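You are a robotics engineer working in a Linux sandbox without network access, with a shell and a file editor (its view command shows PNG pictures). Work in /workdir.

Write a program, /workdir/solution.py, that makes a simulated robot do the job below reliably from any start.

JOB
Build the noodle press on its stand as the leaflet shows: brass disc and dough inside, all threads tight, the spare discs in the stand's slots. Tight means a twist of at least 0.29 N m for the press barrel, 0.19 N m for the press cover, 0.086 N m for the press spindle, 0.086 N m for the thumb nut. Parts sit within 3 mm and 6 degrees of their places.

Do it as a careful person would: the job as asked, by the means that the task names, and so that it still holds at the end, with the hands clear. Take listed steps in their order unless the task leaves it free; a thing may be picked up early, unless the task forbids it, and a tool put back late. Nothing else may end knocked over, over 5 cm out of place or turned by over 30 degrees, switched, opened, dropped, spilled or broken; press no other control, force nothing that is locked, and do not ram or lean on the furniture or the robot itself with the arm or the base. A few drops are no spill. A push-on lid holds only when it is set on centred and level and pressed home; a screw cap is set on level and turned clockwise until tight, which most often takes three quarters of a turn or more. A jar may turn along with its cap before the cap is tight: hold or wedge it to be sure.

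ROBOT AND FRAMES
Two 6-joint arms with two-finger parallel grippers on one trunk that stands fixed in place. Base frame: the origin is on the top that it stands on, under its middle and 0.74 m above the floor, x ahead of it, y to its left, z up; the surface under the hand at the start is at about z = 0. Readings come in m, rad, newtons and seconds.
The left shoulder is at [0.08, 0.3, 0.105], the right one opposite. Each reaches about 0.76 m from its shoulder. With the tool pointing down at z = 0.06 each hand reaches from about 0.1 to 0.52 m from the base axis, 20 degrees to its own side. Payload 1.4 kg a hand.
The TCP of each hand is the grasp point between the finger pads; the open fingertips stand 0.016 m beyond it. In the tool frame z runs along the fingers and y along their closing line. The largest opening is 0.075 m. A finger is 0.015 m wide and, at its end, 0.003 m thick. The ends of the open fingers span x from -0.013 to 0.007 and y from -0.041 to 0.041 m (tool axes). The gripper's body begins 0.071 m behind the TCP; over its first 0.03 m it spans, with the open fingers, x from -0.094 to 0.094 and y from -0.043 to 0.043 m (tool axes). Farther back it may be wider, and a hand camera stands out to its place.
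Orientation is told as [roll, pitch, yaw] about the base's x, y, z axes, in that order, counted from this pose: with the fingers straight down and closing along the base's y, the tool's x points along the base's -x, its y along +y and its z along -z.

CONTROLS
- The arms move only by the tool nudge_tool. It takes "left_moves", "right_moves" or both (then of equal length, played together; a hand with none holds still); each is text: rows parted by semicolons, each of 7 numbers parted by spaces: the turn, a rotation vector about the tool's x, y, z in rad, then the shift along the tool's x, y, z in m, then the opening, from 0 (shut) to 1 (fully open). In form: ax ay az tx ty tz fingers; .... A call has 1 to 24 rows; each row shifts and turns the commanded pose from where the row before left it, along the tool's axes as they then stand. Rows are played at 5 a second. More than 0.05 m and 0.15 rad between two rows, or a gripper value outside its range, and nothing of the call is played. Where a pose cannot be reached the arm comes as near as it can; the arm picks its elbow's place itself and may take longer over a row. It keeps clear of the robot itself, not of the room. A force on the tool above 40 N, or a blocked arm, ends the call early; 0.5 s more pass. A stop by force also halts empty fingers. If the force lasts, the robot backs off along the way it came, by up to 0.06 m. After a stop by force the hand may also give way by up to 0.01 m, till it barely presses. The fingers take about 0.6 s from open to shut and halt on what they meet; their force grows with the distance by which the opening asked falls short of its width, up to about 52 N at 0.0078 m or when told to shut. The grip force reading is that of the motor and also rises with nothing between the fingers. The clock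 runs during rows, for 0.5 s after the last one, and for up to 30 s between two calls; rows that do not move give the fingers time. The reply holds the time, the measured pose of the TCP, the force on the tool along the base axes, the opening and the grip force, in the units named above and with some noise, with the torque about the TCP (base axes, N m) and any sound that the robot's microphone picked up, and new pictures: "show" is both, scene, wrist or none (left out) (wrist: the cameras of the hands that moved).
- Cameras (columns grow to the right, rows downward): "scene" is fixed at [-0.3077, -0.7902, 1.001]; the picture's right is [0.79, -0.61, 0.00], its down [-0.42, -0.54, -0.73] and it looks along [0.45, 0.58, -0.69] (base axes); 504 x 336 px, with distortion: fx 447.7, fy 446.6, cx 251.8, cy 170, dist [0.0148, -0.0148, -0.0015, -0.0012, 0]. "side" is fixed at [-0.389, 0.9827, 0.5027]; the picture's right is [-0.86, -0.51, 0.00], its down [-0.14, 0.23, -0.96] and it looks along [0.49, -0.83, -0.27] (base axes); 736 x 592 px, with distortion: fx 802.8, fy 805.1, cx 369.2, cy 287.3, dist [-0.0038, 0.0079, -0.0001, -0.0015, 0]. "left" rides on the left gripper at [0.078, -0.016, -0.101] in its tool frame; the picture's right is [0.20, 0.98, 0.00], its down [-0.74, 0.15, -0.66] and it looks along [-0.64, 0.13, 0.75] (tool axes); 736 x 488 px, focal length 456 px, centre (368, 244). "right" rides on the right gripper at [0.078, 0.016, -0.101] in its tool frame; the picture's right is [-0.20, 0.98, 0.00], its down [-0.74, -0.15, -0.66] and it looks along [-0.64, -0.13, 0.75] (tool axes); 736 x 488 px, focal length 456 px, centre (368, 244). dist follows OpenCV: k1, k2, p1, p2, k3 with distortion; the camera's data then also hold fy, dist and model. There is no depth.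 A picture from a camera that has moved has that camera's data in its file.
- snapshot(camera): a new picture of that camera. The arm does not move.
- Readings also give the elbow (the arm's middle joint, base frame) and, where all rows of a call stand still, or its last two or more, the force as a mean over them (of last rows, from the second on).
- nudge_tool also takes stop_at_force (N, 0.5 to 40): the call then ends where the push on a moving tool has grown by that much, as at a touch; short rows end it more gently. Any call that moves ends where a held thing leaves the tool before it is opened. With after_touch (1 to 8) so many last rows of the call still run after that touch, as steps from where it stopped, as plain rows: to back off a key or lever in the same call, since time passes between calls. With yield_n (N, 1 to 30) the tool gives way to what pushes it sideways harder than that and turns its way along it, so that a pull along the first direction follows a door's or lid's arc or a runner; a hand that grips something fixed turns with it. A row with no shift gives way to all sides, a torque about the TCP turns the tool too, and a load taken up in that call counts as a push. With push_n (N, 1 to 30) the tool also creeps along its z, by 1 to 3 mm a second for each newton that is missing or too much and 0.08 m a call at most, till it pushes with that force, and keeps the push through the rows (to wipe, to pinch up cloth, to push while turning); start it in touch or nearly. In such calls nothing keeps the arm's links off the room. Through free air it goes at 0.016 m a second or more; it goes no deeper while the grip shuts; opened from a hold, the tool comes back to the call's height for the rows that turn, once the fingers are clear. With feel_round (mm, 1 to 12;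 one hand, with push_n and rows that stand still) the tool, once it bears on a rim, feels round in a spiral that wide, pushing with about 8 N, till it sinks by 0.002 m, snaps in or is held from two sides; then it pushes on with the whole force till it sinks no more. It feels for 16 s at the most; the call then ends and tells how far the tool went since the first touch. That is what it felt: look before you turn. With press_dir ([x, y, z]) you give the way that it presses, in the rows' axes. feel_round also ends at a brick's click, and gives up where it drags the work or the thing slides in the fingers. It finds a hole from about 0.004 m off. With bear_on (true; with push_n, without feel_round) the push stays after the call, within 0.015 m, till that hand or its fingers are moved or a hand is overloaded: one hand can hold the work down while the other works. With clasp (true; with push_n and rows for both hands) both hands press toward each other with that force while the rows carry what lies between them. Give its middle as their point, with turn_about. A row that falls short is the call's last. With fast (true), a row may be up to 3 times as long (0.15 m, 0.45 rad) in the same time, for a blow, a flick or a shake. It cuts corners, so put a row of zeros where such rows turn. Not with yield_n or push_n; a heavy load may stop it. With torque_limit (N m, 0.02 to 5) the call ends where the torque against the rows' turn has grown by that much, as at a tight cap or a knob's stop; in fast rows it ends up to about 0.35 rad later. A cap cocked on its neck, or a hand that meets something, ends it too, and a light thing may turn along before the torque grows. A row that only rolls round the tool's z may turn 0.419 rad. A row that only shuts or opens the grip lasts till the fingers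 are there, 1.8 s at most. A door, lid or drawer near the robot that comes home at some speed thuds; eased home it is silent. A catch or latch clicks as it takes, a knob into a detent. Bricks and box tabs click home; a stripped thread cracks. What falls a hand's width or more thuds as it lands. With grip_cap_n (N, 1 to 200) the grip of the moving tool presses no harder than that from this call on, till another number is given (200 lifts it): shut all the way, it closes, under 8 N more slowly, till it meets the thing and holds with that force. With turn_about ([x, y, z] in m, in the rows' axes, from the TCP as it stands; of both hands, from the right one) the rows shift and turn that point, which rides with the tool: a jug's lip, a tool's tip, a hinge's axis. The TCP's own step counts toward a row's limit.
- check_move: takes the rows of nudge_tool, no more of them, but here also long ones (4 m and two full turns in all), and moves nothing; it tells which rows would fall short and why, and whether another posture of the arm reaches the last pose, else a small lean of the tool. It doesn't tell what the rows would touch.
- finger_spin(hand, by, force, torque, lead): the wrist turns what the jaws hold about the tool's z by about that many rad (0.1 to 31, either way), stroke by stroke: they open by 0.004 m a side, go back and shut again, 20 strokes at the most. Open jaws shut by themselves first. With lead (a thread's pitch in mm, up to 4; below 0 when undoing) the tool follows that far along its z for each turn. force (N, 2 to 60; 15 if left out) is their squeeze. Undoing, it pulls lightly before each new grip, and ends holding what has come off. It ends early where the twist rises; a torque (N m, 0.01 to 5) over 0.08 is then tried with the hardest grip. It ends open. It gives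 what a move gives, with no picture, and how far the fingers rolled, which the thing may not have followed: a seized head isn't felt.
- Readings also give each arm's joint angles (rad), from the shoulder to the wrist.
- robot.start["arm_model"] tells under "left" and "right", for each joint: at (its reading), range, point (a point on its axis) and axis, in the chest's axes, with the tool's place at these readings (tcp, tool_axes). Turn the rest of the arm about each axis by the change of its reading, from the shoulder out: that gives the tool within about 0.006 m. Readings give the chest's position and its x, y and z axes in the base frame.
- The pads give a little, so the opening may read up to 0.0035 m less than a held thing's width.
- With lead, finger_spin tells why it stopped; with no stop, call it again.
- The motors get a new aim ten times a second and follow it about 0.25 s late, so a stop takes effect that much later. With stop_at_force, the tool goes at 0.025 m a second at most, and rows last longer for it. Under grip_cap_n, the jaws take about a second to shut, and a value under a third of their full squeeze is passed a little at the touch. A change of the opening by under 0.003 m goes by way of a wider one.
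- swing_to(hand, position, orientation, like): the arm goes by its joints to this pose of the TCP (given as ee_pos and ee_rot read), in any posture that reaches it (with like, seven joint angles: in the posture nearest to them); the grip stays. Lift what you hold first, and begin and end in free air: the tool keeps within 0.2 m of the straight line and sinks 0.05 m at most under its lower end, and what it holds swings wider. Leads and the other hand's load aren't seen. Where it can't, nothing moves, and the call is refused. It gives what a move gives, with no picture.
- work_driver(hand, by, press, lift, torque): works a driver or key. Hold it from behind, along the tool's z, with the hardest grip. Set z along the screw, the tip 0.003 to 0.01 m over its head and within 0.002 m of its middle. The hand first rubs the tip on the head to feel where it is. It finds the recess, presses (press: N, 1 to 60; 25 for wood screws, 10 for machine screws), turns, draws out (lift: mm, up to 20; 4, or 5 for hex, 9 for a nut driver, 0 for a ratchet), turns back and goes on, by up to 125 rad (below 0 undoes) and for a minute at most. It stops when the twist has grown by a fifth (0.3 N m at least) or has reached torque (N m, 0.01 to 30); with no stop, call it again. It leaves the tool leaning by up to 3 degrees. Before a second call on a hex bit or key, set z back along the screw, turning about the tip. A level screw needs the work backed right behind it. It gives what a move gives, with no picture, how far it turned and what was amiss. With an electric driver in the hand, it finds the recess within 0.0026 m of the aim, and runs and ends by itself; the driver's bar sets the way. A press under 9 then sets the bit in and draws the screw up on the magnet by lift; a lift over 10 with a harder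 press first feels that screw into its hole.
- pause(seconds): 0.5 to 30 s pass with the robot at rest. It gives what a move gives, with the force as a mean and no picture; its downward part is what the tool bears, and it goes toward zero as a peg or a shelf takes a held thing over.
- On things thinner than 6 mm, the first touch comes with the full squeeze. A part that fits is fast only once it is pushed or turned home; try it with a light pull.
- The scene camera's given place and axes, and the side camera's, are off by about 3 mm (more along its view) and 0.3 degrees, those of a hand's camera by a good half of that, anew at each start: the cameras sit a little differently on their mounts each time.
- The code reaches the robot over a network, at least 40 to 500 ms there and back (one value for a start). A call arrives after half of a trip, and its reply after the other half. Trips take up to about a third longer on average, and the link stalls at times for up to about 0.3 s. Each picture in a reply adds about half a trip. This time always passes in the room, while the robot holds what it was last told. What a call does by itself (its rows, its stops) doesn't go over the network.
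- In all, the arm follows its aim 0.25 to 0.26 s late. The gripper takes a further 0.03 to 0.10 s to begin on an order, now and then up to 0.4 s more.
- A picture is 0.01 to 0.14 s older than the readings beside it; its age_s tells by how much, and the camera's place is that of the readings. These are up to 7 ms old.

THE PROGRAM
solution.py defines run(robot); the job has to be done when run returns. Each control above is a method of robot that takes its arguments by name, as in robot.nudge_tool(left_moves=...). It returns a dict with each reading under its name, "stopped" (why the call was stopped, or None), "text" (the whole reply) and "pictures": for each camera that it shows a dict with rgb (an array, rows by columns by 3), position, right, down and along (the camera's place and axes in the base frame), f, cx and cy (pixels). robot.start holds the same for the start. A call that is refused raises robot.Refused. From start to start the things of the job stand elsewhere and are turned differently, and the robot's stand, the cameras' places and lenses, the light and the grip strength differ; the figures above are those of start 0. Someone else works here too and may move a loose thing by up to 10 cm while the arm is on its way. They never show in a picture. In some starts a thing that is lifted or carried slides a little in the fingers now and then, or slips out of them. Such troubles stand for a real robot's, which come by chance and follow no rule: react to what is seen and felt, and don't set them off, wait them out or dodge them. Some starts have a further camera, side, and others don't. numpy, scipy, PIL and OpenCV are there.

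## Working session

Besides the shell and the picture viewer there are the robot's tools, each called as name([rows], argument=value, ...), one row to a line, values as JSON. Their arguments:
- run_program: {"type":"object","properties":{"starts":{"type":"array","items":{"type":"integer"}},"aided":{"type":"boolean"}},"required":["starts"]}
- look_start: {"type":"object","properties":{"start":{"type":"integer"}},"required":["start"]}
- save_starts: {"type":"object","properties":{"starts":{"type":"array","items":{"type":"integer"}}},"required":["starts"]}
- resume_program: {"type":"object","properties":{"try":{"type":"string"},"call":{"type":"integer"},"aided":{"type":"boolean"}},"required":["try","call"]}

Start 0 reads:
time: 0.0
left_ee_pos: [0.396, 0.2951, 0.1214]
left_ee_rot: [-0.007, 0.008, 0.0]
left_wrist_force: [-0.2, -0.6, -0.3]
left_torque: [-0.02, 0.02, -0.01]
left_grip_width: 0.075
left_grasp_force: 0.2
left_joint angles: [0.009, 0.431, 0.0, 1.312, 1.405, 1.564, 0.01]
left_elbow: [0.1911, 0.2991, 0.345]
right_ee_pos: [0.3973, -0.2956, 0.1244]
right_ee_rot: [0.007, 0.016, -0.005]
right_wrist_force: [-0.3, -0.2, -0.1]
right_torque: [0.04, -0.01, 0.0]
right_grip_width: 0.075
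right_grasp_force: 0.2
right_joint angles: [0.007, 0.445, 0.0, 1.283, 1.429, 1.564, 0.012]
right_elbow: [0.1941, -0.299, 0.343]
chest position: [-0.0001, -0.0, 0.1051]
chest axes: [[1.0, 0.0, 0.0], [0.0, 1.0, 0.0], [0.0, 0.0, 1.0]]
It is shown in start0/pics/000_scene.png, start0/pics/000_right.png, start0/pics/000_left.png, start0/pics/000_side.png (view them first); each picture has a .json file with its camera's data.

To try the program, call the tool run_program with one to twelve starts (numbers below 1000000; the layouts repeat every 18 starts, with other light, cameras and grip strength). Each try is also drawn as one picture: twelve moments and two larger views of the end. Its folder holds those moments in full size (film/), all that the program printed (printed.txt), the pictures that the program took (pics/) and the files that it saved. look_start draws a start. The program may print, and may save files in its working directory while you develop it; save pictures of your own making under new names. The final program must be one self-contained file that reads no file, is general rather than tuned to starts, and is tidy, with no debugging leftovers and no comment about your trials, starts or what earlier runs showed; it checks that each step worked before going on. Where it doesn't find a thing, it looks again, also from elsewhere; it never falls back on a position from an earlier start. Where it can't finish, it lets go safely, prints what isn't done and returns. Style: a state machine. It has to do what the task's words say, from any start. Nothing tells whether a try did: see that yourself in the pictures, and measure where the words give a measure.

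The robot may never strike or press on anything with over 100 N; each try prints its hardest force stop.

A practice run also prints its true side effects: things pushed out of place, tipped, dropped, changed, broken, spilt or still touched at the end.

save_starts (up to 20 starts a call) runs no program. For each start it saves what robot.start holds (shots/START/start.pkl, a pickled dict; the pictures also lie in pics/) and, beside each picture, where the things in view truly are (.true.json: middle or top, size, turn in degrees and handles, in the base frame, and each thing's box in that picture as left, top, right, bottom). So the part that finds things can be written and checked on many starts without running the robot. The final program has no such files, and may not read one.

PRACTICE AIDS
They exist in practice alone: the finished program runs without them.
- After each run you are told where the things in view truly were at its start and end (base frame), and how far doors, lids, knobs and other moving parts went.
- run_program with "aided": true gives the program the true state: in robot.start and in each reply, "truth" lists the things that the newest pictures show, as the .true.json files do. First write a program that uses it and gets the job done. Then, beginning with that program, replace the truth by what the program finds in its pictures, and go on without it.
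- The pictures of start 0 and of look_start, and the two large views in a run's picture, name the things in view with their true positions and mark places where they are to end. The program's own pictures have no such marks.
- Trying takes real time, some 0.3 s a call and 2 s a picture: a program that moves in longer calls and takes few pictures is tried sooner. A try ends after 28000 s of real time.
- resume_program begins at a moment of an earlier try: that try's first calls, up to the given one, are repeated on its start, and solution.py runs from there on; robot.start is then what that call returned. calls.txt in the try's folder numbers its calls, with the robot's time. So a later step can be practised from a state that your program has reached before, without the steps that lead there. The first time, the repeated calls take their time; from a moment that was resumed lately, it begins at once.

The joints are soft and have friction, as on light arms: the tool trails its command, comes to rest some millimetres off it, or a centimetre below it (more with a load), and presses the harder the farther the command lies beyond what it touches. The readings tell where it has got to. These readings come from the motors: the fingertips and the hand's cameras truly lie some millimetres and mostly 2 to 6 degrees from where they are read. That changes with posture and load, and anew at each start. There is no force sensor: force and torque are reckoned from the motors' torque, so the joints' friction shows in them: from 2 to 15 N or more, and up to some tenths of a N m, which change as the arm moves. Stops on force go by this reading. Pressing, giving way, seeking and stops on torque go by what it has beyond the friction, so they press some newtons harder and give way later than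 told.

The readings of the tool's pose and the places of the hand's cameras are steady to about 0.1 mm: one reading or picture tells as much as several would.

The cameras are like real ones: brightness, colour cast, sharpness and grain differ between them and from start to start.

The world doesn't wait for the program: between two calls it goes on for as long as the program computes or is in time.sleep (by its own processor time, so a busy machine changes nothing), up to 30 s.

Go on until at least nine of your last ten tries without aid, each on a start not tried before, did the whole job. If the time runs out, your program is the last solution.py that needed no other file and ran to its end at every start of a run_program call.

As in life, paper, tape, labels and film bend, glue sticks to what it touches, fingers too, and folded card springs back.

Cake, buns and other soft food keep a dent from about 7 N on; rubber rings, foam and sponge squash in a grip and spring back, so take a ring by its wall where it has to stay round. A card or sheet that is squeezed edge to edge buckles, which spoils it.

```bash
cd /workdir; ls -laR . | head -50; cat start0/pics/*.json; nproc; python3 -V
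```

```text
.:
total 16
drwxr-xr-x  4 agent agent 4096 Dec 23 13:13 .
drwxr-xr-x 22 root  root  4096 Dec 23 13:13 ..
drwxr-xr-x  2 agent agent 4096 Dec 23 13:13 pics
drwxr-xr-x  3 agent agent 4096 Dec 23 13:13 start0

./pics:
total 8
drwxr-xr-x 2 agent agent 4096 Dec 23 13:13 .
drwxr-xr-x 4 agent agent 4096 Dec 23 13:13 ..

./start0:
total 12
drwxr-xr-x 3 agent agent 4096 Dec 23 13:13 .
drwxr-xr-x 4 agent agent 4096 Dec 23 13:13 ..
drwxr-xr-x 2 agent agent 4096 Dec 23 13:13 pics

./start0/pics:
total 1732
drwxr-xr-x 2 agent agent   4096 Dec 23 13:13 .
drwxr-xr-x 3 agent agent   4096 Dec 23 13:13 ..
-rw-r--r-- 1 agent agent    198 Jan  1  1970 000_left.json
-rw-r--r-- 1 agent agent 480280 Jan  1  1970 000_left.png
-rw-r--r-- 1 agent agent    197 Jan  1  1970 000_right.json
-rw-r--r-- 1 agent agent 428654 Jan  1  1970 000_right.png
-rw-r--r-- 1 agent agent    278 Jan  1  1970 000_scene.json
-rw-r--r-- 1 agent agent 249507 Jan  1  1970 000_scene.png
-rw-r--r-- 1 agent agent    278 Jan  1  1970 000_side.json
-rw-r--r-- 1 agent agent 585713 Jan  1  1970 000_side.png
{"position": [0.3187, 0.2787, 0.2222], "right": [-0.2037, 0.979, -0.0045], "down": [0.7437, 0.1578, 0.6496], "along": [0.6366, 0.1289, -0.7603], "f": 455.8, "cx": 368.0, "cy": 244.0, "age_s": 0.025}{"position": [0.3206, -0.2803, 0.2271], "right": [0.2079, 0.9782, 0.004], "down": [0.7477, -0.1615, 0.644], "along": [0.6307, -0.1309, -0.765], "f": 455.8, "cx": 368.0, "cy": 244.0, "age_s": 0.046}{"position": [-0.3077, -0.7902, 1.001], "right": [0.7903, -0.6127, 0.0], "down": [-0.4202, -0.542, -0.7278], "along": [0.4459, 0.5752, -0.6858], "f": 447.7, "cx": 251.8, "cy": 170.0, "fy": 446.6, "dist": [0.0148, -0.0148, -0.0015, -0.0012, 0], "model": "radial", "age_s": 0.039}{"position": [-0.389, 0.9827, 0.5027], "right": [-0.8587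, -0.5125, 0.0], "down": [-0.1402, 0.235, -0.9618], "along": [0.4929, -0.8259, -0.2736], "f": 802.8, "cx": 369.2, "cy": 287.3, "fy": 805.1, "dist": [-0.0038, 0.0079, -0.0001, -0.0015, 0], "model": "radial", "age_s": 0.036}2
Python 3.13.15
```

View /workdir/start0/pics/000_scene.png

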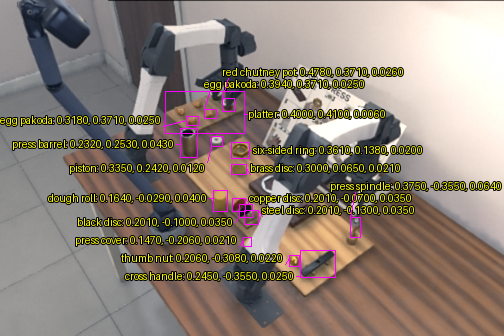

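View /workdir/start0/pics/000_right.png

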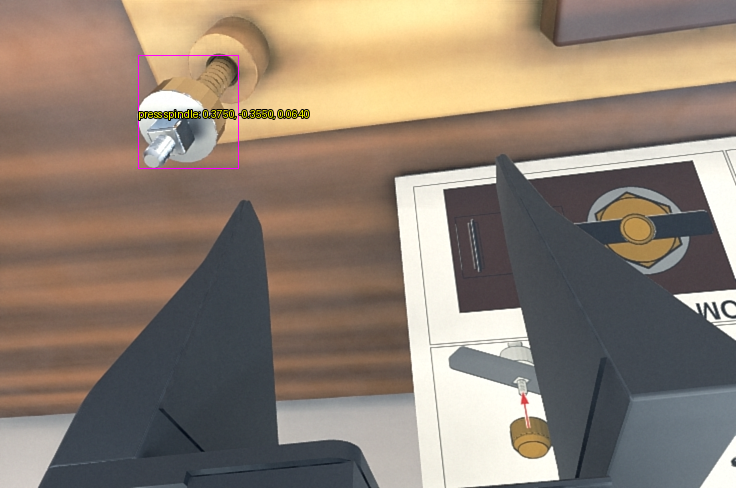

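View /workdir/start0/pics/000_left.png

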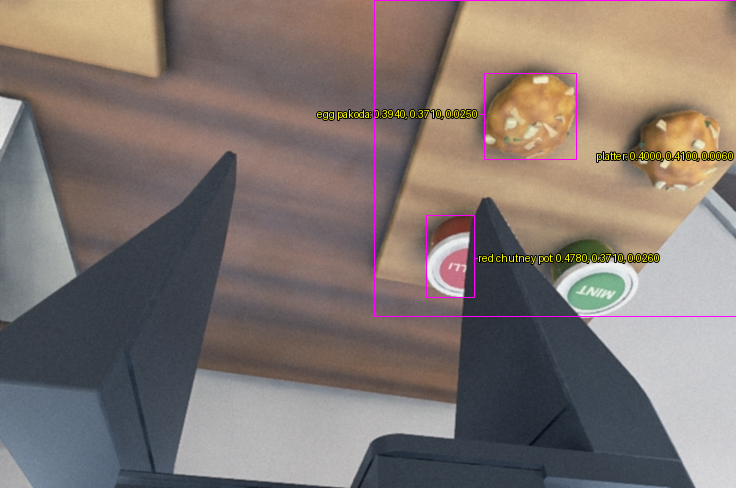

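View /workdir/start0/pics/000_side.png

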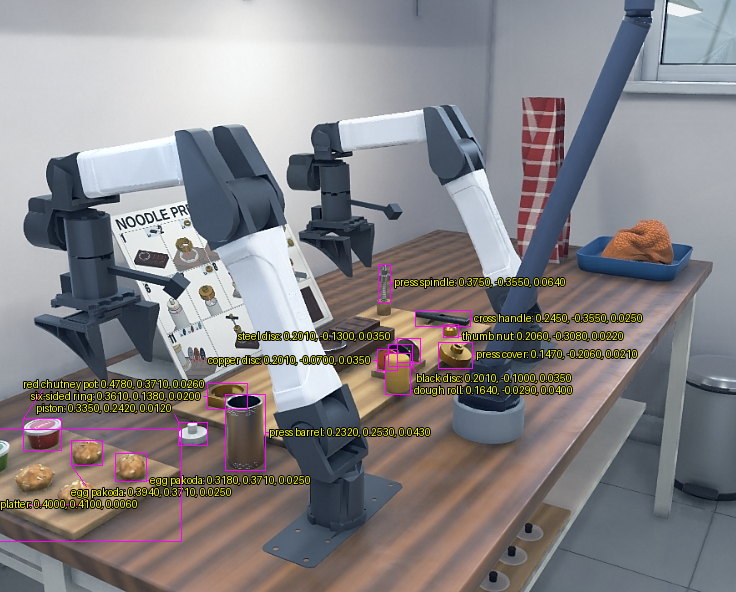

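save_starts(starts=[0,1,2,3,4,5,6,7,8,9,10,11,12,13,14,15,16,17])

```text
shots/0: start.pkl, pics/000_scene.true.json, pics/000_right.true.json, pics/000_left.true.json, pics/000_side.true.json
shots/1: start.pkl, pics/000_scene.true.json, pics/000_right.true.json, pics/000_left.true.json, pics/000_side.true.json
shots/2: start.pkl, pics/000_scene.true.json, pics/000_right.true.json, pics/000_left.true.json, pics/000_side.true.json
shots/3: start.pkl, pics/000_scene.true.json, pics/000_right.true.json, pics/000_left.true.json, pics/000_side.true.json
shots/4: start.pkl, pics/000_scene.true.json, pics/000_right.true.json, pics/000_left.true.json, pics/000_side.true.json
shots/5: start.pkl, pics/000_scene.true.json, pics/000_right.true.json, pics/000_left.true.json, pics/000_side.true.json
shots/6: start.pkl, pics/000_scene.true.json, pics/000_right.true.json, pics/000_left.true.json, pics/000_side.true.json
shots/7: start.pkl, pics/000_scene.true.json, pics/000_right.true.json, pics/000_left.true.json, pics/000_side.true.json
shots/8: start.pkl, pics/000_scene.true.json, pics/000_right.true.json, pics/000_left.true.json, pics/000_side.true.json
shots/9: start.pkl, pics/000_scene.true.json, pics/000_right.true.json, pics/000_left.true.json, pics/000_side.true.json
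shots/10: start.pkl, pics/000_scene.true.json, pics/000_right.true.json, pics/000_left.true.json, pics/000_side.true.json
shots/11: start.pkl, pics/000_scene.true.json, pics/000_right.true.json, pics/000_left.true.json, pics/000_side.true.json
shots/12: start.pkl, pics/000_scene.true.json, pics/000_right.true.json, pics/000_left.true.json, pics/000_side.true.json
shots/13: start.pkl, pics/000_scene.true.json, pics/000_right.true.json, pics/000_left.true.json, pics/000_side.true.json
shots/14: start.pkl, pics/000_scene.true.json, pics/000_right.true.json, pics/000_left.true.json, pics/000_side.true.json
shots/15: start.pkl, pics/000_scene.true.json, pics/000_right.true.json, pics/000_left.true.json, pics/000_side.true.json
shots/16: start.pkl, pics/000_scene.true.json, pics/000_right.true.json, pics/000_left.true.json, pics/000_side.true.json
shots/17: start.pkl, pics/000_scene.true.json, pics/000_right.true.json, pics/000_left.true.json, pics/000_side.true.json
```

```bash
cd /workdir; ls shots/0/pics; cat shots/0/pics/000_scene.true.json; echo; python3 -c "
import pickle
d=pickle.load(open('shots/0/start.pkl','rb'))
for k,v in d.items():
    if k=='pictures':
        for c,p in v.items(): print(c,{a:(b if a!='rgb' else b.shape) for a,b in p.items()})
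    else: print(k,':',v)
"; pip list 2>/dev/null; which gcc g++ cc clang; free -g
```

```text
000_left.json
000_left.png
000_left.true.json
000_right.json
000_right.png
000_right.true.json
000_scene.json
000_scene.png
000_scene.true.json
000_side.json
000_side.png
000_side.true.json
{"time_s": 0.0, "things": [{"name": "six-sided ring", "centre": [0.361, 0.138, 0.02], "size": [0.056, 0.065, 0.016], "yaw": 96.0, "tilt": 0, "foot_top_z": [0.012, 0.028], "box": [231, 142, 249, 158]}, {"name": "brass disc", "centre": [0.3, 0.065, 0.021], "size": [0.046, 0.046, 0.002], "yaw": -90.0, "tilt": 0, "foot_top_z": [0.02, 0.022], "box": [231, 164, 246, 174]}, {"name": "steel disc", "centre": [0.201, -0.13, 0.035], "size": [0.046, 0.046, 0.002], "yaw": 180.0, "tilt": 90, "foot_top_z": [0.011, 0.059], "box": [244, 210, 258, 224]}, {"name": "copper disc", "centre": [0.201, -0.07, 0.035], "size": [0.046, 0.046, 0.002], "yaw": 180.0, "tilt": 90, "foot_top_z": [0.011, 0.059], "box": [232, 198, 245, 211]}, {"name": "black disc", "centre": [0.201, -0.1, 0.035], "size": [0.046, 0.046, 0.002], "yaw": 180.0, "tilt": 90, "foot_top_z": [0.011, 0.059], "box": [239, 204, 252, 217]}, {"name": "dough roll", "centre": [0.164, -0.029, 0.04], "size": [0.038, 0.038, 0.056], "yaw": 9.0, "tilt": 0, "foot_top_z": [0.012, 0.068], "box": [213, 190, 227, 211]}, {"name": "piston", "centre": [0.335, 0.242, 0.012], "size": [0.039, 0.039, 0.024], "yaw": -42.0, "tilt": 0, "foot_top_z": [0.0, 0.024], "box": [211, 136, 222, 146]}, {"name": "cross handle", "centre": [0.245, -0.355, 0.025], "size": [0.11, 0.02, 0.01], "yaw": 0.0, "tilt": 0, "foot_top_z": [0.02, 0.03], "box": [300, 250, 335, 277]}, {"name": "press barrel", "centre": [0.232, 0.253, 0.043], "size": [0.047, 0.047, 0.085], "yaw": 74.0, "tilt": 0, "foot_top_z":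 [0.0, 0.085], "box": [180, 128, 197, 157]}, {"name": "press cover", "centre": [0.147, -0.206, 0.021], "size": [0.056, 0.056, 0.026], "yaw": -12.0, "tilt": 19, "foot_top_z": [-0.002, 0.044], "box": [243, 237, 251, 246]}, {"name": "press spindle", "centre": [0.375, -0.355, 0.064], "size": [0.024, 0.024, 0.103], "yaw": -90.0, "tilt": 0, "foot_top_z": [0.012, 0.115], "box": [350, 217, 360, 237]}, {"name": "thumb nut", "centre": [0.206, -0.308, 0.022], "size": [0.026, 0.026, 0.019], "yaw": 70.0, "tilt": 0, "foot_top_z": [0.012, 0.031], "box": [289, 255, 299, 266]}, {"name": "egg pakoda", "centre": [0.394, 0.371, 0.025], "size": [0.042, 0.038, 0.026], "yaw": -60.0, "tilt": 0, "foot_top_z": [0.012, 0.038], "box": [204, 109, 216, 118]}, {"name": "red chutney pot", "centre": [0.478, 0.371, 0.026], "size": [0.046, 0.046, 0.027], "yaw": -90.0, "tilt": 0, "foot_top_z": [0.012, 0.039], "box": [222, 98, 234, 111]}, {"name": "egg pakoda", "centre": [0.318, 0.371, 0.025], "size": [0.042, 0.038, 0.026], "yaw": 160.0, "tilt": 0, "foot_top_z": [0.012, 0.038], "box": [186, 116, 198, 125]}, {"name": "platter", "centre": [0.4, 0.41, 0.006], "size": [0.165, 0.25, 0.012], "yaw": -90.0, "tilt": 0, "foot_top_z": [0.0, 0.012], "box": [165, 91, 244, 133]}]}
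stopped : None
text : time: 0.0
left_ee_pos: [0.396, 0.2951, 0.1214]
left_ee_rot: [-0.007, 0.008, 0.0]
left_wrist_force: [-0.2, -0.6, -0.3]
left_torque: [-0.02, 0.02, -0.01]
left_grip_width: 0.075
left_grasp_force: 0.2
left_joint angles: [0.009, 0.431, 0.0, 1.312, 1.405, 1.564, 0.01]
left_elbow: [0.1911, 0.2991, 0.345]
right_ee_pos: [0.3973, -0.2956, 0.1244]
right_ee_rot: [0.007, 0.016, -0.005]
right_wrist_force: [-0.3, -0.2, -0.1]
right_torque: [0.04, -0.01, 0.0]
right_grip_width: 0.075
right_grasp_force: 0.2
right_joint angles: [0.007, 0.445, 0.0, 1.283, 1.429, 1.564, 0.012]
right_elbow: [0.1941, -0.299, 0.343]
chest position: [-0.0001, -0.0, 0.1051]
chest axes: [[1.0, 0.0, 0.0], [0.0, 1.0, 0.0], [0.0, 0.0, 1.0]]
time : 0.0
left_ee_pos : [0.396, 0.2951, 0.1214]
left_ee_rot : [-0.007, 0.008, 0.0]
left_wrist_force : [-0.2, -0.6, -0.3]
left_torque : [-0.02, 0.02, -0.01]
left_grip_width : 0.075
left_grasp_force : 0.2
left_joint angles : [0.009, 0.431, 0.0, 1.312, 1.405, 1.564, 0.01]
left_elbow : [0.1911, 0.2991, 0.345]
right_ee_pos : [0.3973, -0.2956, 0.1244]
right_ee_rot : [0.007, 0.016, -0.005]
right_wrist_force : [-0.3, -0.2, -0.1]
right_torque : [0.04, -0.01, 0.0]
right_grip_width : 0.075
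right_grasp_force : 0.2
right_joint angles : [0.007, 0.445, 0.0, 1.283, 1.429, 1.564, 0.012]
right_elbow : [0.1941, -0.299, 0.343]
chest position : [-0.0001, -0.0, 0.1051]
chest axes : [[1.0, 0.0, 0.0], [0.0, 1.0, 0.0], [0.0, 0.0, 1.0]]
scene {'position': array([-0.3077, -0.7902,  1.001 ]), 'right': array([ 0.7903, -0.6127,  0.    ]), 'down': array([-0.4202, -0.542 , -0.7278]), 'along': array([ 0.4459,  0.5752, -0.6858]), 'f': 447.7, 'cx': 251.8, 'cy': 170.0, 'fy': 446.6, 'dist': array([ 0.0148, -0.0148, -0.0015, -0.0012,  0.    ]), 'model': 'radial', 'age_s': 0.039, 'rgb': (336, 504, 3)}
right {'position': array([ 0.3206, -0.2803,  0.2271]), 'right': array([0.2079, 0.9782, 0.004 ]), 'down': array([ 0.7477, -0.1615,  0.644 ]), 'along': array([ 0.6307, -0.1309, -0.765 ]), 'f': 455.8, 'cx': 368.0, 'cy': 244.0, 'age_s': 0.046, 'rgb': (488, 736, 3)}
left {'position': array([0.3187, 0.2787, 0.2222]), 'right': array([-0.2037,  0.979 , -0.0045]), 'down': array([0.7437, 0.1578, 0.6496]), 'along': array([ 0.6366,  0.1289, -0.7603]), 'f': 455.8, 'cx': 368.0, 'cy': 244.0, 'age_s': 0.025, 'rgb': (488, 736, 3)}
side {'position': array([-0.389 ,  0.9827,  0.5027]), 'right': array([-0.8587, -0.5125,  0.    ]), 'down': array([-0.1402,  0.235 , -0.9618]), 'along': array([ 0.4929, -0.8259, -0.2736]), 'f': 802.8, 'cx': 369.2, 'cy': 287.3, 'fy': 805.1, 'dist': array([-0.0038,  0.0079, -0.0001, -0.0015,  0.    ]), 'model': 'radial', 'age_s': 0.036, 'rgb': (592, 736, 3)}
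arm_model : {'left': {'at': [0.0096, 0.43197, 0.0, 1.31319, 1.40516, 1.56416, 0.01047], 'range': [[-2.58309, 3.01942], [-1.53589, 2.05949], [0.0, 0.0], [0.03491, 3.05433], [-1.53589, 1.53589], [0.03491, 3.10669], [-2.05949, 2.05949]], 'point': [[0.06, 0.3, -0.0409], [0.08, 0.2998, 0.0], [0.08, 0.2998, 0.0], [0.1905, 0.2987, 0.2398], [0.4422, 0.2963, 0.2564], [0.4811, 0.296, 0.1821], [0.4412, 0.2961, 0.1471]], 'axis': [[0.0, 0.0, -1.0], [0.0095, 1.0, 0.0], [0.0, 0.0, 0.0], [0.0095, 1.0, 0.0], [0.0095, 1.0, 0.0], [0.9999, -0.0095, -0.0087], [0.0087, 0.0065, 0.9999]], 'slides': [False, False, False, False, False, False, False], 'tcp': [0.3961, 0.2952, 0.0165], 'tool_axes': [[-1.0, -0.0009, 0.0087], [-0.0009, 1.0, -0.0065], [-0.0087, -0.0065, -0.9999]]}, 'right': {'at': [0.00768, 0.44558, 0.0, 1.28334, 1.42873, 1.56347, 0.01257], 'range': [[-2.58309, 3.01942], [-1.53589, 2.05949], [0.0, 0.0], [0.03491, 3.05433], [-1.53589, 1.53589], [0.03491, 3.10669], [-2.05949, 2.05949]], 'point': [[0.06, -0.3, -0.0409], [0.08, -0.2998, 0.0], [0.08, -0.2998, 0.0], [0.1938, -0.299, 0.2383], [0.4451, -0.297, 0.259], [0.4834, -0.2968, 0.1843], [0.4434, -0.2968, 0.1497]], 'axis': [[0.0, 0.0, 1.0], [-0.0076, 1.0, 0.0], [0.0, 0.0, 0.0], [-0.0076, 1.0, 0.0], [-0.0076, 1.0, 0.0], [-0.9998, -0.0076, 0.016], [-0.0161, 0.0072, -0.9998]], 'slides': [False, False, False, False, False, False, False], 'tcp': [0.3973, -0.2957, 0.0194], 'tool_axes': [[-0.9999, 0.0049, 0.0161], [0.0051, 1.0, 0.0071], [-0.0161, 0.0072, -0.9998]]}}
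               total        used        free      shared  buff/cache   available
Mem:               3           0           3           0           0           3
Swap:              0           0           0which: no gcc in (/usr/local/sbin:/usr/local/bin:/usr/sbin:/usr/bin:/sbin:/bin)
which: no g++ in (/usr/local/sbin:/usr/local/bin:/usr/sbin:/usr/bin:/sbin:/bin)
which: no cc in (/usr/local/sbin:/usr/local/bin:/usr/sbin:/usr/bin:/sbin:/bin)
which: no clang in (/usr/local/sbin:/usr/local/bin:/usr/sbin:/usr/bin:/sbin:/bin)
```

```bash
cd /workdir; python3 -c "
import numpy, scipy, cv2, PIL; print(numpy.__version__, scipy.__version__, cv2.__version__, PIL.__version__)
import pkgutil; print([m.name for m in pkgutil.iter_modules() if 'site-packages' in str(m.module_finder)])
"
cat > tools_truth.py <<'E'
import json,glob,pickle
def truth(s):
    T={}
    for f in glob.glob(f'shots/{s}/pics/*.true.json'):
        for t in json.load(open(f))['things']:
            T[(t['name'],tuple(t['centre']))]=t
    return list(T.values())
E
python3 -c "
from tools_truth import *
import collections
D=collections.defaultdict(list)
for s in range(18):
    for t in truth(s): D[t['name']].append((s,t))
for n,l in D.items():
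    print(n, len(l), l[0][1]['size'], set(tuple(t['size']) for s,t in l) if len(l)<40 else '')
"

```

```text
2.3.5 1.16.1 4.12.0 12.3.0
['OpenGL', 'PIL', 'absl', 'etils', 'fsspec', 'glfw', 'importlib_resources', 'mujoco', 'numpy', 'scipy', 'typing_extensions', 'zipp']
six-sided ring 18 [0.056, 0.065, 0.016] {(0.056, 0.065, 0.016)}
brass disc 18 [0.046, 0.046, 0.002] {(0.046, 0.046, 0.002)}
steel disc 18 [0.046, 0.046, 0.002] {(0.046, 0.046, 0.002)}
copper disc 18 [0.046, 0.046, 0.002] {(0.046, 0.046, 0.002)}
black disc 18 [0.046, 0.046, 0.002] {(0.046, 0.046, 0.002)}
dough roll 18 [0.038, 0.038, 0.056] {(0.038, 0.038, 0.056)}
piston 18 [0.039, 0.039, 0.024] {(0.039, 0.039, 0.024)}
cross handle 18 [0.11, 0.02, 0.01] {(0.11, 0.02, 0.01)}
press barrel 18 [0.047, 0.047, 0.085] {(0.047, 0.047, 0.085)}
press cover 18 [0.056, 0.056, 0.026] {(0.056, 0.056, 0.026)}
press spindle 18 [0.024, 0.024, 0.103] {(0.024, 0.024, 0.103)}
thumb nut 18 [0.026, 0.026, 0.019] {(0.026, 0.026, 0.019)}
egg pakoda 39 [0.042, 0.038, 0.026] {(0.042, 0.038, 0.026)}
red chutney pot 15 [0.046, 0.046, 0.027] {(0.046, 0.046, 0.027)}
platter 16 [0.165, 0.25, 0.012] {(0.165, 0.25, 0.012)}
bamboo parts board 1 [0.6, 0.26, 0.04] {(0.6, 0.26, 0.04)}
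noodle press leaflet 1 [0.42, 0.193, 0.265] {(0.42, 0.193, 0.265)}
```

```bash
cd /workdir; mkdir -p v; python3 -c "
import pickle,cv2,numpy as np
ims=[]
for s in range(18):
    d=pickle.load(open(f'shots/{s}/start.pkl','rb'))
    p=d['pictures']
    print(s,{c:(p[c]['rgb'].shape[:2],round(p[c]['f'])) for c in p}, p['scene']['position'], d['left_ee_pos'], d['chest position'])
    im=cv2.resize(p['scene']['rgb'],(504,336))[:,:,::-1].copy(); cv2.putText(im,str(s),(5,20),0,0.7,(0,255,255),2); ims.append(im)
cv2.imwrite('v/a.png',np.vstack([np.hstack(ims[i*3:i*3+3]) for i in range(3)]))
cv2.imwrite('v/b.png',np.vstack([np.hstack(ims[9+i*3:9+i*3+3]) for i in range(3)]))
"

```

```text
0 {'scene': ((336, 504), 448), 'right': ((488, 736), 456), 'left': ((488, 736), 456), 'side': ((592, 736), 803)} [-0.3077 -0.7902  1.001 ] [0.396, 0.2951, 0.1214] [-0.0001, -0.0, 0.1051]
1 {'scene': ((336, 504), 448), 'right': ((488, 736), 456), 'left': ((488, 736), 456), 'side': ((592, 736), 654)} [-0.3215 -0.9603  1.358 ] [0.393, 0.2953, 0.1235] [0.0001, -0.0001, 0.1049]
2 {'scene': ((336, 504), 448), 'right': ((488, 736), 456), 'left': ((488, 736), 456), 'side': ((592, 736), 803)} [-0.3337 -0.6469  1.0542] [0.3969, 0.2954, 0.1206] [0.0002, -0.0001, 0.1049]
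3 {'scene': ((336, 504), 448), 'right': ((488, 736), 456), 'left': ((488, 736), 456), 'side': ((592, 736), 771)} [-0.4767 -0.7443  1.4947] [0.3948, 0.2959, 0.1264] [0.0001, 0.0, 0.1052]
4 {'scene': ((336, 504), 448), 'right': ((488, 736), 456), 'left': ((488, 736), 456), 'side': ((592, 736), 749)} [-0.1964  0.4699  0.8193] [0.3963, 0.2954, 0.1222] [0.0001, -0.0001, 0.105]
5 {'scene': ((336, 504), 448), 'right': ((488, 736), 456), 'left': ((488, 736), 456), 'side': ((592, 736), 803)} [-0.1381 -0.7854  1.117 ] [0.3963, 0.2951, 0.1214] [-0.0001, -0.0001, 0.1051]
6 {'scene': ((336, 504), 448), 'right': ((488, 736), 456), 'left': ((488, 736), 456), 'side': ((592, 736), 683)} [-0.1326 -0.7858  1.0876] [0.3986, 0.2953, 0.1284] [-0.0001, -0.0, 0.105]
7 {'scene': ((336, 504), 448), 'right': ((488, 736), 456), 'left': ((488, 736), 456), 'side': ((592, 736), 803)} [-0.3171 -0.9816  0.87  ] [0.3976, 0.2956, 0.1209] [-0.0, 0.0, 0.105]
8 {'scene': ((336, 504), 397), 'right': ((488, 736), 456), 'left': ((488, 736), 456), 'side': ((592, 736), 738)} [-0.1686  0.3779  0.8954] [0.3971, 0.2956, 0.1211] [-0.0001, 0.0003, 0.1051]
9 {'scene': ((336, 504), 448), 'right': ((488, 736), 456), 'left': ((488, 736), 456), 'side': ((592, 736), 803)} [-0.3246 -0.6529  0.6663] [0.396, 0.2961, 0.1209] [0.0002, -0.0001, 0.105]
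10 {'scene': ((336, 504), 448), 'right': ((488, 736), 456), 'left': ((488, 736), 456), 'side': ((592, 736), 803)} [-0.3301  0.4479  0.677 ] [0.3959, 0.2954, 0.1147] [0.0, 0.0, 0.105]
11 {'scene': ((336, 504), 448), 'right': ((488, 736), 456), 'left': ((488, 736), 456), 'side': ((592, 736), 803)} [-0.3443  0.4552  1.1625] [0.3962, 0.2958, 0.1215] [0.0001, 0.0001, 0.1051]
12 {'scene': ((336, 504), 448), 'right': ((488, 736), 456), 'left': ((488, 736), 456), 'side': ((592, 736), 803)} [-0.2876 -0.6334  0.6703] [0.3983, 0.2956, 0.117] [-0.0001, 0.0001, 0.105]
13 {'scene': ((336, 504), 409), 'right': ((488, 736), 456), 'left': ((488, 736), 456), 'side': ((592, 736), 803)} [-0.1529  0.3894  0.8667] [0.3971, 0.2957, 0.1207] [-0.0001, -0.0001, 0.105]
14 {'scene': ((336, 504), 448), 'right': ((488, 736), 456), 'left': ((488, 736), 456), 'side': ((592, 736), 803)} [-0.3094  0.7603  1.0483] [0.3969, 0.2953, 0.1204] [-0.0, -0.0, 0.105]
15 {'scene': ((336, 504), 448), 'right': ((488, 736), 456), 'left': ((488, 736), 456), 'side': ((592, 736), 640)} [-0.2567  0.4094  0.7744] [0.3977, 0.2955, 0.121] [0.0, -0.0, 0.105]
16 {'scene': ((336, 504), 448), 'right': ((488, 736), 456), 'left': ((488, 736), 456), 'side': ((592, 736), 686)} [-0.5309  1.5362  1.41  ] [0.3977, 0.2959, 0.1096] [-0.0, 0.0001, 0.1049]
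17 {'scene': ((336, 504), 448), 'right': ((488, 736), 456), 'left': ((488, 736), 456), 'side': ((592, 736), 750)} [-0.2982 -0.8464  0.9752] [0.3939, 0.2959, 0.1215] [-0.0001, -0.0001, 0.1049]
```

View /workdir/v/a.png

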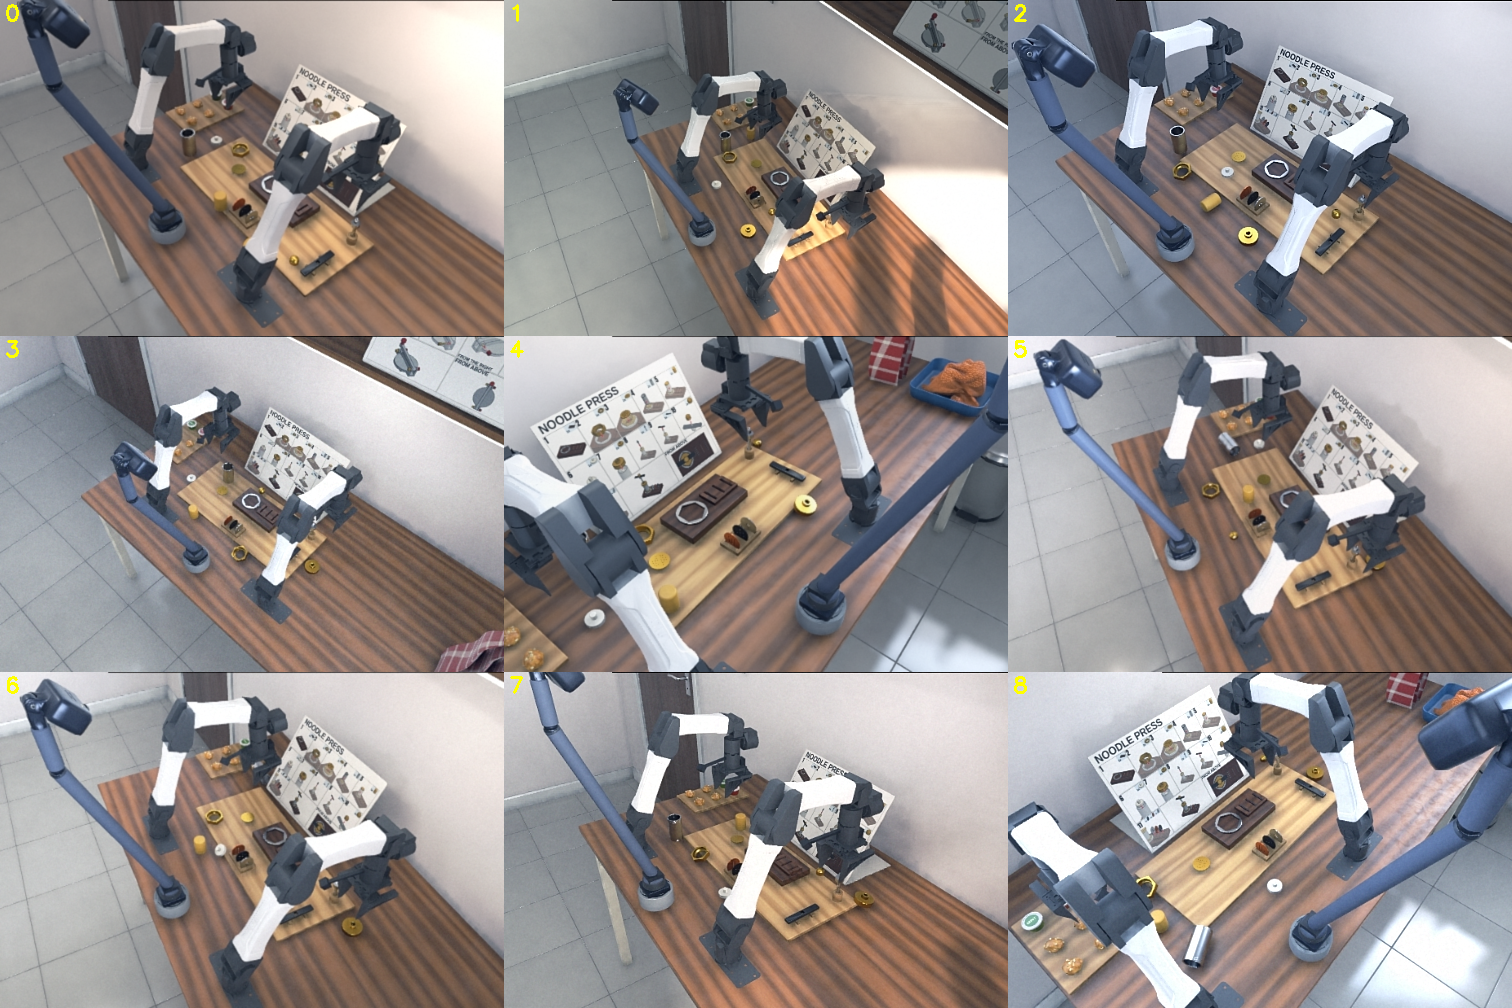

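```bash
cd /workdir; python3 -c "
from tools_truth import *
import collections
D=collections.defaultdict(list)
for s in range(18):
    for t in truth(s): D[t['name']].append((s,t))
for n,l in D.items():
    if n in('egg pakoda','red chutney pot'): continue
    print(n)
    print('  '+'; '.join('%d:%d,%d,%d y%d%s'%(s,*[round(1000*c) for c in t['centre']],t['yaw'],' t%d'%t['tilt'] if t['tilt'] else '') for s,t in l))
"

```

```text
six-sided ring
  0:361,138,20 y96; 1:268,303,20 y-175; 2:184,200,15 y-94 t12; 3:131,-102,14 y51 t13; 4:439,89,20 y94; 5:171,206,8 y45; 6:247,267,20 y-126; 7:204,110,18 y-72 t21; 8:407,162,17 y145 t18; 9:222,198,20 y30; 10:177,-237,8 y-73; 11:162,-3,8 y-85; 12:176,132,20 y-86; 13:335,144,20 y-41; 14:270,40,20 y60; 15:262,15,20 y-90; 16:253,-227,20 y-47; 17:273,1,20 y-177
brass disc
  0:300,65,21 y-90; 1:350,215,21 y-90; 2:350,115,21 y-90; 3:300,165,21 y-90; 4:350,115,21 y-90; 5:350,165,21 y-90; 6:350,215,21 y-90; 7:350,115,21 y-90; 8:350,15,21 y-90; 9:300,65,21 y-90; 10:350,15,21 y-90; 11:350,115,21 y-90; 12:300,165,21 y-90; 13:350,65,21 y-90; 14:350,115,21 y-90; 15:350,15,21 y-90; 16:350,65,21 y-90; 17:350,65,21 y-90
steel disc
  0:201,-130,35 y180 t90; 1:251,20,35 y-180 t90; 2:251,-80,35 y180 t90; 3:201,-30,35 y-180 t90; 4:251,-80,35 y180 t90; 5:251,-30,35 y180 t90; 6:251,20,35 y-180 t90; 7:251,-80,35 y180 t90; 8:251,-180,35 y-180 t90; 9:201,-130,35 y180 t90; 10:251,-180,35 y180 t90; 11:251,-80,35 y-180 t90; 12:201,-30,35 y180 t90; 13:251,-130,35 y180 t90; 14:251,-80,35 y-180 t90; 15:251,-180,35 y-180 t90; 16:251,-130,35 y-180 t90; 17:251,-130,35 y180 t90
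copper disc
  0:201,-70,35 y180 t90; 1:251,80,35 y180 t90; 2:251,-20,35 y180 t90; 3:201,30,35 y-180 t90; 4:251,-20,35 y180 t90; 5:251,30,35 y180 t90; 6:251,80,35 y180 t90; 7:251,-20,35 y180 t90; 8:251,-120,35 y-180 t90; 9:201,-70,35 y180 t90; 10:251,-120,35 y180 t90; 11:251,-20,35 y-180 t90; 12:201,30,35 y180 t90; 13:251,-70,35 y180 t90; 14:251,-20,35 y-180 t90; 15:251,-120,35 y-180 t90; 16:251,-70,35 y-180 t90; 17:251,-70,35 y180 t90
black disc
  0:201,-100,35 y180 t90; 1:251,50,35 y180 t90; 2:251,-50,35 y180 t90; 3:201,0,35 y-180 t90; 4:251,-50,35 y180 t90; 5:251,0,35 y180 t90; 6:251,50,35 y-180 t90; 7:251,-50,35 y180 t90; 8:251,-150,35 y-180 t90; 9:201,-100,35 y180 t90; 10:251,-150,35 y180 t90; 11:251,-50,35 y-180 t90; 12:201,0,35 y180 t90; 13:251,-100,35 y180 t90; 14:251,-50,35 y-180 t90; 15:251,-150,35 y-180 t90; 16:251,-100,35 y-180 t90; 17:251,-100,35 y180 t90
dough roll
  0:164,-29,40 y9; 1:422,393,28 y-56; 2:162,38,19 y-93 t90; 3:138,167,28 y48; 4:250,180,40 y-33; 5:267,112,40 y144; 6:153,161,28 y-75; 7:405,178,40 y-19; 8:302,204,28 y4; 9:130,-2,28 y-149; 10:157,-16,28 y27; 11:186,143,28 y-178; 12:236,354,28 y-145; 13:231,-30,40 y37; 14:279,128,40 y58; 15:166,-60,18 y-91 t90; 16:449,37,40 y120; 17:521,151,28 y-145
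piston
  0:335,242,12 y-42; 1:154,200,12 y-20; 2:279,92,24 y-27; 3:263,320,12 y94; 4:356,293,12 y-34; 5:423,350,12 y149; 6:202,121,21 y85 t41; 7:177,-91,12 y-18; 8:160,-64,12 y-142; 9:388,61,24 y-144; 10:289,173,12 y-153; 11:220,225,24 y-143; 12:371,350,12 y178; 13:227,151,24 y-64; 14:236,300,12 y-156; 15:357,186,12 y158; 16:166,130,12 y-61; 17:472,225,12 y25
cross handle
  0:245,-355,25 y0; 1:295,-205,25 y0; 2:295,-305,25 y0; 3:245,-255,25 y0; 4:295,-305,25 y0; 5:295,-255,25 y0; 6:295,-205,25 y0; 7:295,-305,25 y0; 8:295,-405,25 y0; 9:245,-355,25 y0; 10:295,-405,25 y0; 11:295,-305,25 y0; 12:245,-255,25 y0; 13:295,-355,25 y0; 14:295,-305,25 y0; 15:295,-405,25 y0; 16:295,-355,25 y0; 17:295,-355,25 y0
press barrel
  0:232,253,43 y74; 1:287,378,43 y-86; 2:251,295,43 y-42; 3:366,193,55 y70; 4:494,209,43 y92; 5:315,379,24 y-175 t90; 6:500,406,24 y172 t90; 7:193,269,43 y60; 8:187,186,24 y28 t90; 9:316,230,43 y-91; 10:177,88,43 y-25; 11:331,189,55 y23; 12:317,357,24 y-2 t90; 13:155,80,43 y-75; 14:276,318,24 y177 t90; 15:232,95,55 y81; 16:433,117,55 y-134; 17:165,4,43 y-126
press cover
  0:147,-206,21 y-12 t19; 1:153,-73,13 y166; 2:158,-124,13 y-123; 3:277,-338,13 y-45; 4:189,-234,20 y49 t15; 5:499,-271,13 y-77; 6:421,-304,13 y-52; 7:487,-351,19 y5 t14; 8:331,-484,13 y125; 9:246,-290,25 y-156; 10:250,-11,25 y-58; 11:161,-82,13 y160; 12:435,-320,19 y-36 t13; 13:413,-298,25 y10; 14:446,-388,13 y-115; 15:177,-363,13 y-34; 16:155,-90,13 y-95; 17:331,-441,13 y84
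press spindle
  0:375,-355,64 y-90; 1:425,-205,64 y-90; 2:425,-305,64 y-90; 3:375,-255,64 y-90; 4:425,-305,64 y-90; 5:425,-255,64 y-90; 6:425,-205,64 y-90; 7:425,-305,64 y-90; 8:425,-405,64 y-90; 9:375,-355,64 y-90; 10:425,-405,64 y-90; 11:425,-305,64 y-90; 12:375,-255,64 y-90; 13:425,-355,64 y-90; 14:425,-305,64 y-90; 15:425,-405,64 y-90; 16:425,-355,64 y-90; 17:425,-355,64 y-90
thumb nut
  0:206,-308,22 y70; 1:273,-43,22 y153; 2:387,-255,22 y178; 3:414,43,22 y21; 4:449,-372,10 y-83; 5:164,1,10 y-176; 6:240,-157,22 y-31; 7:465,-185,22 y-173; 8:509,-435,10 y115; 9:395,-433,10 y60 t180; 10:398,-340,22 y141; 11:238,-166,22 y49; 12:142,-186,10 y79; 13:433,-416,10 y-61; 14:182,-12,10 y134; 15:370,-359,22 y-94; 16:458,-293,22 y-110; 17:250,-413,15 y164 t35
platter
  0:400,410,6 y-90; 2:450,460,6 y-90; 3:400,510,6 y-90; 4:450,460,6 y-90; 5:450,510,6 y-90; 7:450,460,6 y-90; 8:450,360,6 y-90; 9:400,410,6 y-90; 10:450,360,6 y-90; 11:450,460,6 y-90; 12:400,510,6 y-90; 13:450,410,6 y-90; 14:450,460,6 y-90; 15:450,360,6 y-90; 16:450,410,6 y-90; 17:450,410,6 y-90
bamboo parts board
  1:340,50,20 y-90
noodle press leaflet
  6:596,139,133 y-87
```

```bash
cd /workdir; mkdir -p dev; cat > dev/base0.py <<'E'
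import numpy as np, pickle, cv2
from scipy.spatial.transform import Rotation as Rot
R0=np.diag([-1.,1,-1])
def rpy2R(r): return Rot.from_euler('xyz',r).as_matrix()@R0
def R2rpy(R): return Rot.from_matrix(R@R0).as_euler('xyz')
class B:
    def __init__(s,robot):
        s.r=robot; s.last=robot.start; s.log=[]
        s.cmd={h:s.pose(h) for h in('left','right')}; s.g={'left':1,'right':1}
    def pose(s,h): return np.array(s.last[h+'_ee_pos']),rpy2R(s.last[h+'_ee_rot'])
    def rows(s,h,p,R,g=None,step=0.04,astep=0.13):
        p0,Ra=s.cmd[h]; p=np.array(p,float)
        rv=Rot.from_matrix(Ra.T@R).as_rotvec()
        n=max(1,int(np.ceil(max(np.linalg.norm(p-p0)/step,np.linalg.norm(rv)/astep))))
        if g is not None: s.g[h]=g
        out=[];Rc=Ra
        for i in range(n):
            t=Rc.T@(p-p0)/n
            out.append(' '.join('%.5f'%v for v in [*(rv/n),*t,s.g[h]])); Rc=Rc@Rot.from_rotvec(rv/n).as_matrix()
        s.cmd[h]=(p,R); return out
    def go(s,h,p,R,g=None,step=0.04,astep=0.13,pad=0,quiet=False,**kw):
        rows=s.rows(h,p,R,g,step,astep)+['0 0 0 0 0 0 %.4f'%s.g[h]]*pad
        for i in range(0,len(rows),24):
            s.last=s.r.nudge_tool(**{h+'_moves':';'.join(rows[i:i+24])},**kw)
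            if s.last['stopped']: print('STOP',s.last['stopped']); break
        q,Q=s.pose(h)
        if not quiet: print(h,'t',s.last['time'],'cmd',np.round(p,4),'err',np.round(1000*(q-p),1),np.round(np.degrees(Rot.from_matrix(Q@R.T).as_rotvec()),1),'F',s.last[h+'_wrist_force'])
        return s.last
    def snap(s,c,tag=''):
        s.last=s.r.snapshot(camera=c); s.log.append((tag,c,s.last)); return s.last['pictures'][c]
    def save(s): pickle.dump(s.log,open('log.pkl','wb'))
E
cat dev/base0.py > solution.py; cat >> solution.py <<'E'
def run(robot):
    b=B(robot)
    b.go('left',[0.35,0.25,0.2],rpy2R([0,0,0]))
    print(b.last['text'])
    for z,x in((0.25,0.49),(0.17,0.45),(0.11,0.41)):
        for y in(0.1,0.0,-0.1):
            if z<0.12 and y==0.1: pass
            b.go('left',[x,y,z],rpy2R([0,-0.35,-0.15]))
            b.snap('left')
        b.go('left',[0.4,0.1,z],rpy2R([0,-0.35,-0.15]))
    print(b.last['text'], b.last.keys())
    b.save()
E
```

```text
(no output)
```

run_program(starts=[0], aided=true)

```text
start 0: the program ran to its end; ended at 17 s after 22 calls; force stops 0; side effects: none; picture: runs/002_start0/film.png
truly, at the start (base frame, m): six-sided ring middle [0.361, 0.138, 0.02], turned 96.0 degrees; brass disc middle [0.3, 0.065, 0.021], turned -90.0 degrees; steel disc middle [0.201, -0.13, 0.035], turned 180.0 degrees; copper disc middle [0.201, -0.07, 0.035], turned 180.0 degrees; black disc middle [0.201, -0.1, 0.035], turned 180.0 degrees; dough roll middle [0.164, -0.029, 0.04], turned 9.0 degrees; piston middle [0.335, 0.242, 0.012], turned -42.0 degrees; cross handle middle [0.245, -0.355, 0.025], turned 0.0 degrees; press barrel middle [0.232, 0.253, 0.043], turned 74.0 degrees; press cover middle [0.147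, -0.206, 0.021], turned -12.0 degrees; press spindle middle [0.375, -0.355, 0.064], turned -90.0 degrees; thumb nut middle [0.206, -0.308, 0.022], turned 70.0 degrees; egg pakoda middle [0.394, 0.371, 0.025], turned -60.0 degrees; red chutney pot middle [0.478, 0.371, 0.026], turned -90.0 degrees; egg pakoda middle [0.318, 0.371, 0.025], turned 160.0 degrees; platter middle [0.4, 0.41, 0.006], turned -90.0 degrees
truly, at the end (base frame, m): six-sided ring middle [0.361, 0.138, 0.02], turned 96.0 degrees; brass disc middle [0.3, 0.065, 0.021], turned -90.0 degrees; steel disc middle [0.201, -0.13, 0.035], turned 180.0 degrees; copper disc middle [0.201, -0.07, 0.035], turned 180.0 degrees; black disc middle [0.201, -0.1, 0.035], turned 180.0 degrees; dough roll middle [0.164, -0.029, 0.04], turned 9.0 degrees; piston middle [0.335, 0.242, 0.012], turned -42.0 degrees; cross handle middle [0.245, -0.355, 0.025], turned 0.0 degrees; press barrel middle [0.232, 0.253, 0.043], turned 74.0 degrees; press cover middle [0.147, -0.206, 0.021], turned -12.0 degrees; press spindle middle [0.375, -0.355, 0.064], turned -90.0 degrees; thumb nut middle [0.206, -0.308, 0.022], turned 70.0 degrees; egg pakoda middle [0.318, 0.371, 0.025], turned 160.0 degrees; egg pakoda middle [0.318, 0.449, 0.025], turned 90.0 degrees; egg pakoda middle [0.394, 0.371, 0.025], turned -60.0 degrees; platter middle [0.4, 0.41, 0.006], turned -90.0 degrees
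turn about the tool's z of: [2.269, -2.094]
chest position: [-0.0001, -0.0, 0.1051]
chest axes: [[1.0, 0.0, 0.0], [0.0, 1.0, 0.0], [0.0, 0.0, 1.0]]
left t 2.0 cmd [0.49 0.1  0.25] err [-91.2 138.7 -75.1] [ 0.7 15.1  6.6] F [-4.8, 1.1, -2.5]
left t 3.2 cmd [0.49 0.   0.25] err [-87.6 193.8 -79.2] [ 0.4 15.   6.3] F [-7.0, 1.6, -5.0]
left t 4.2 cmd [ 0.49 -0.1   0.25] err [-86.1 272.2 -81.7] [ 0.4 14.7  6.1] F [-5.5, 2.3, -4.1]
left t 6.1 cmd [0.4  0.1  0.25] err [-100.   258.4  -54. ] [ 1.  14.4  6.9] F [0.2, -0.6, -0.2]
left t 7.3 cmd [0.45 0.1  0.17] err [-125.2  265.8  -60.3] [ 1.1 13.9  6.8] F [0.3, -1.2, 1.4]
left t 8.6 cmd [0.45 0.   0.17] err [-118.2  265.7  -68.5] [ 0.4 15.   6.5] F [-1.1, 0.2, -0.7]
left t 9.9 cmd [ 0.45 -0.1   0.17] err [-103.5  267.   -68.9] [ 0.1 14.4  6.4] F [-2.6, 2.4, -1.4]
left t 11.8 cmd [0.4  0.1  0.17] err [-119.4  259.7  -54.5] [ 1.  14.3  6.8] F [2.6, -0.4, 1.9]
left t 12.8 cmd [0.41 0.1  0.11] err [-136.1  259.7  -48. ] [ 1.2 14.   6.8] F [0.9, -0.7, 1.7]
left t 14.2 cmd [0.41 0.   0.11] err [-131.3  260.7  -57.3] [ 0.4 15.2  6.4] F [-0.4, 0.2, -0.9]
left t 15.5 cmd [ 0.41 -0.1   0.11] err [-119.3  264.7  -58.7] [ 0.5 15.   6.5] F [-2.6, 1.8, 0.1]
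left t 17.4 cmd [0.4  0.1  0.11] err [-138.7  257.4  -50.7] [ 0.9 14.8  6.7] F [1.1, -0.1, -0.5]
time: 17.4
left_ee_pos: [0.2613, 0.3574, 0.0593]
left_ee_rot: [-0.007, -0.092, -0.03]
left_wrist_force: [1.1, -0.1, -0.5]
left_torque: [0.01, -0.03, 0.05]
left_grip_width: 0.075
left_grasp_force: 0.0
left_joint angles: [-0.246, -0.127, 0.0, 2.196, 0.986, 1.539, -0.274]
left_elbow: [0.0469, 0.297, 0.3672]
right_ee_pos: [0.3973, -0.2954, 0.1244]
right_ee_rot: [0.007, 0.016, -0.005]
right_wrist_force: [-0.1, 0.5, -0.3]
right_torque: [0.0, 0.01, 0.01]
right_grip_width: 0.075
right_grasp_force: 0.1
right_joint angles: [0.009, 0.445, 0.0, 1.283, 1.429, 1.564, 0.012]
right_elbow: [0.1941, -0.299, 0.343]
left joints allow a turn about the tool's z of: [1.92, -2.443]
chest position: [-0.0001, -0.0, 0.1051]
chest axes: [[1.0, 0.0, 0.0], [0.0, 1.0, 0.0], [0.0, 0.0, 1.0]] dict_keys(['stopped', 'text', 'time', 'left_ee_pos', 'left_ee_rot', 'left_wrist_force', 'left_torque', 'left_grip_width', 'left_grasp_force', 'left_joint angles', 'left_elbow', 'right_ee_pos', 'right_ee_rot', 'right_wrist_force', 'right_torque', 'right_grip_width', 'right_grasp_force', 'right_joint angles', 'right_elbow', "left joints allow a turn about the tool's z of", 'chest position', 'chest axes', 'truth', 'pictures'])
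```

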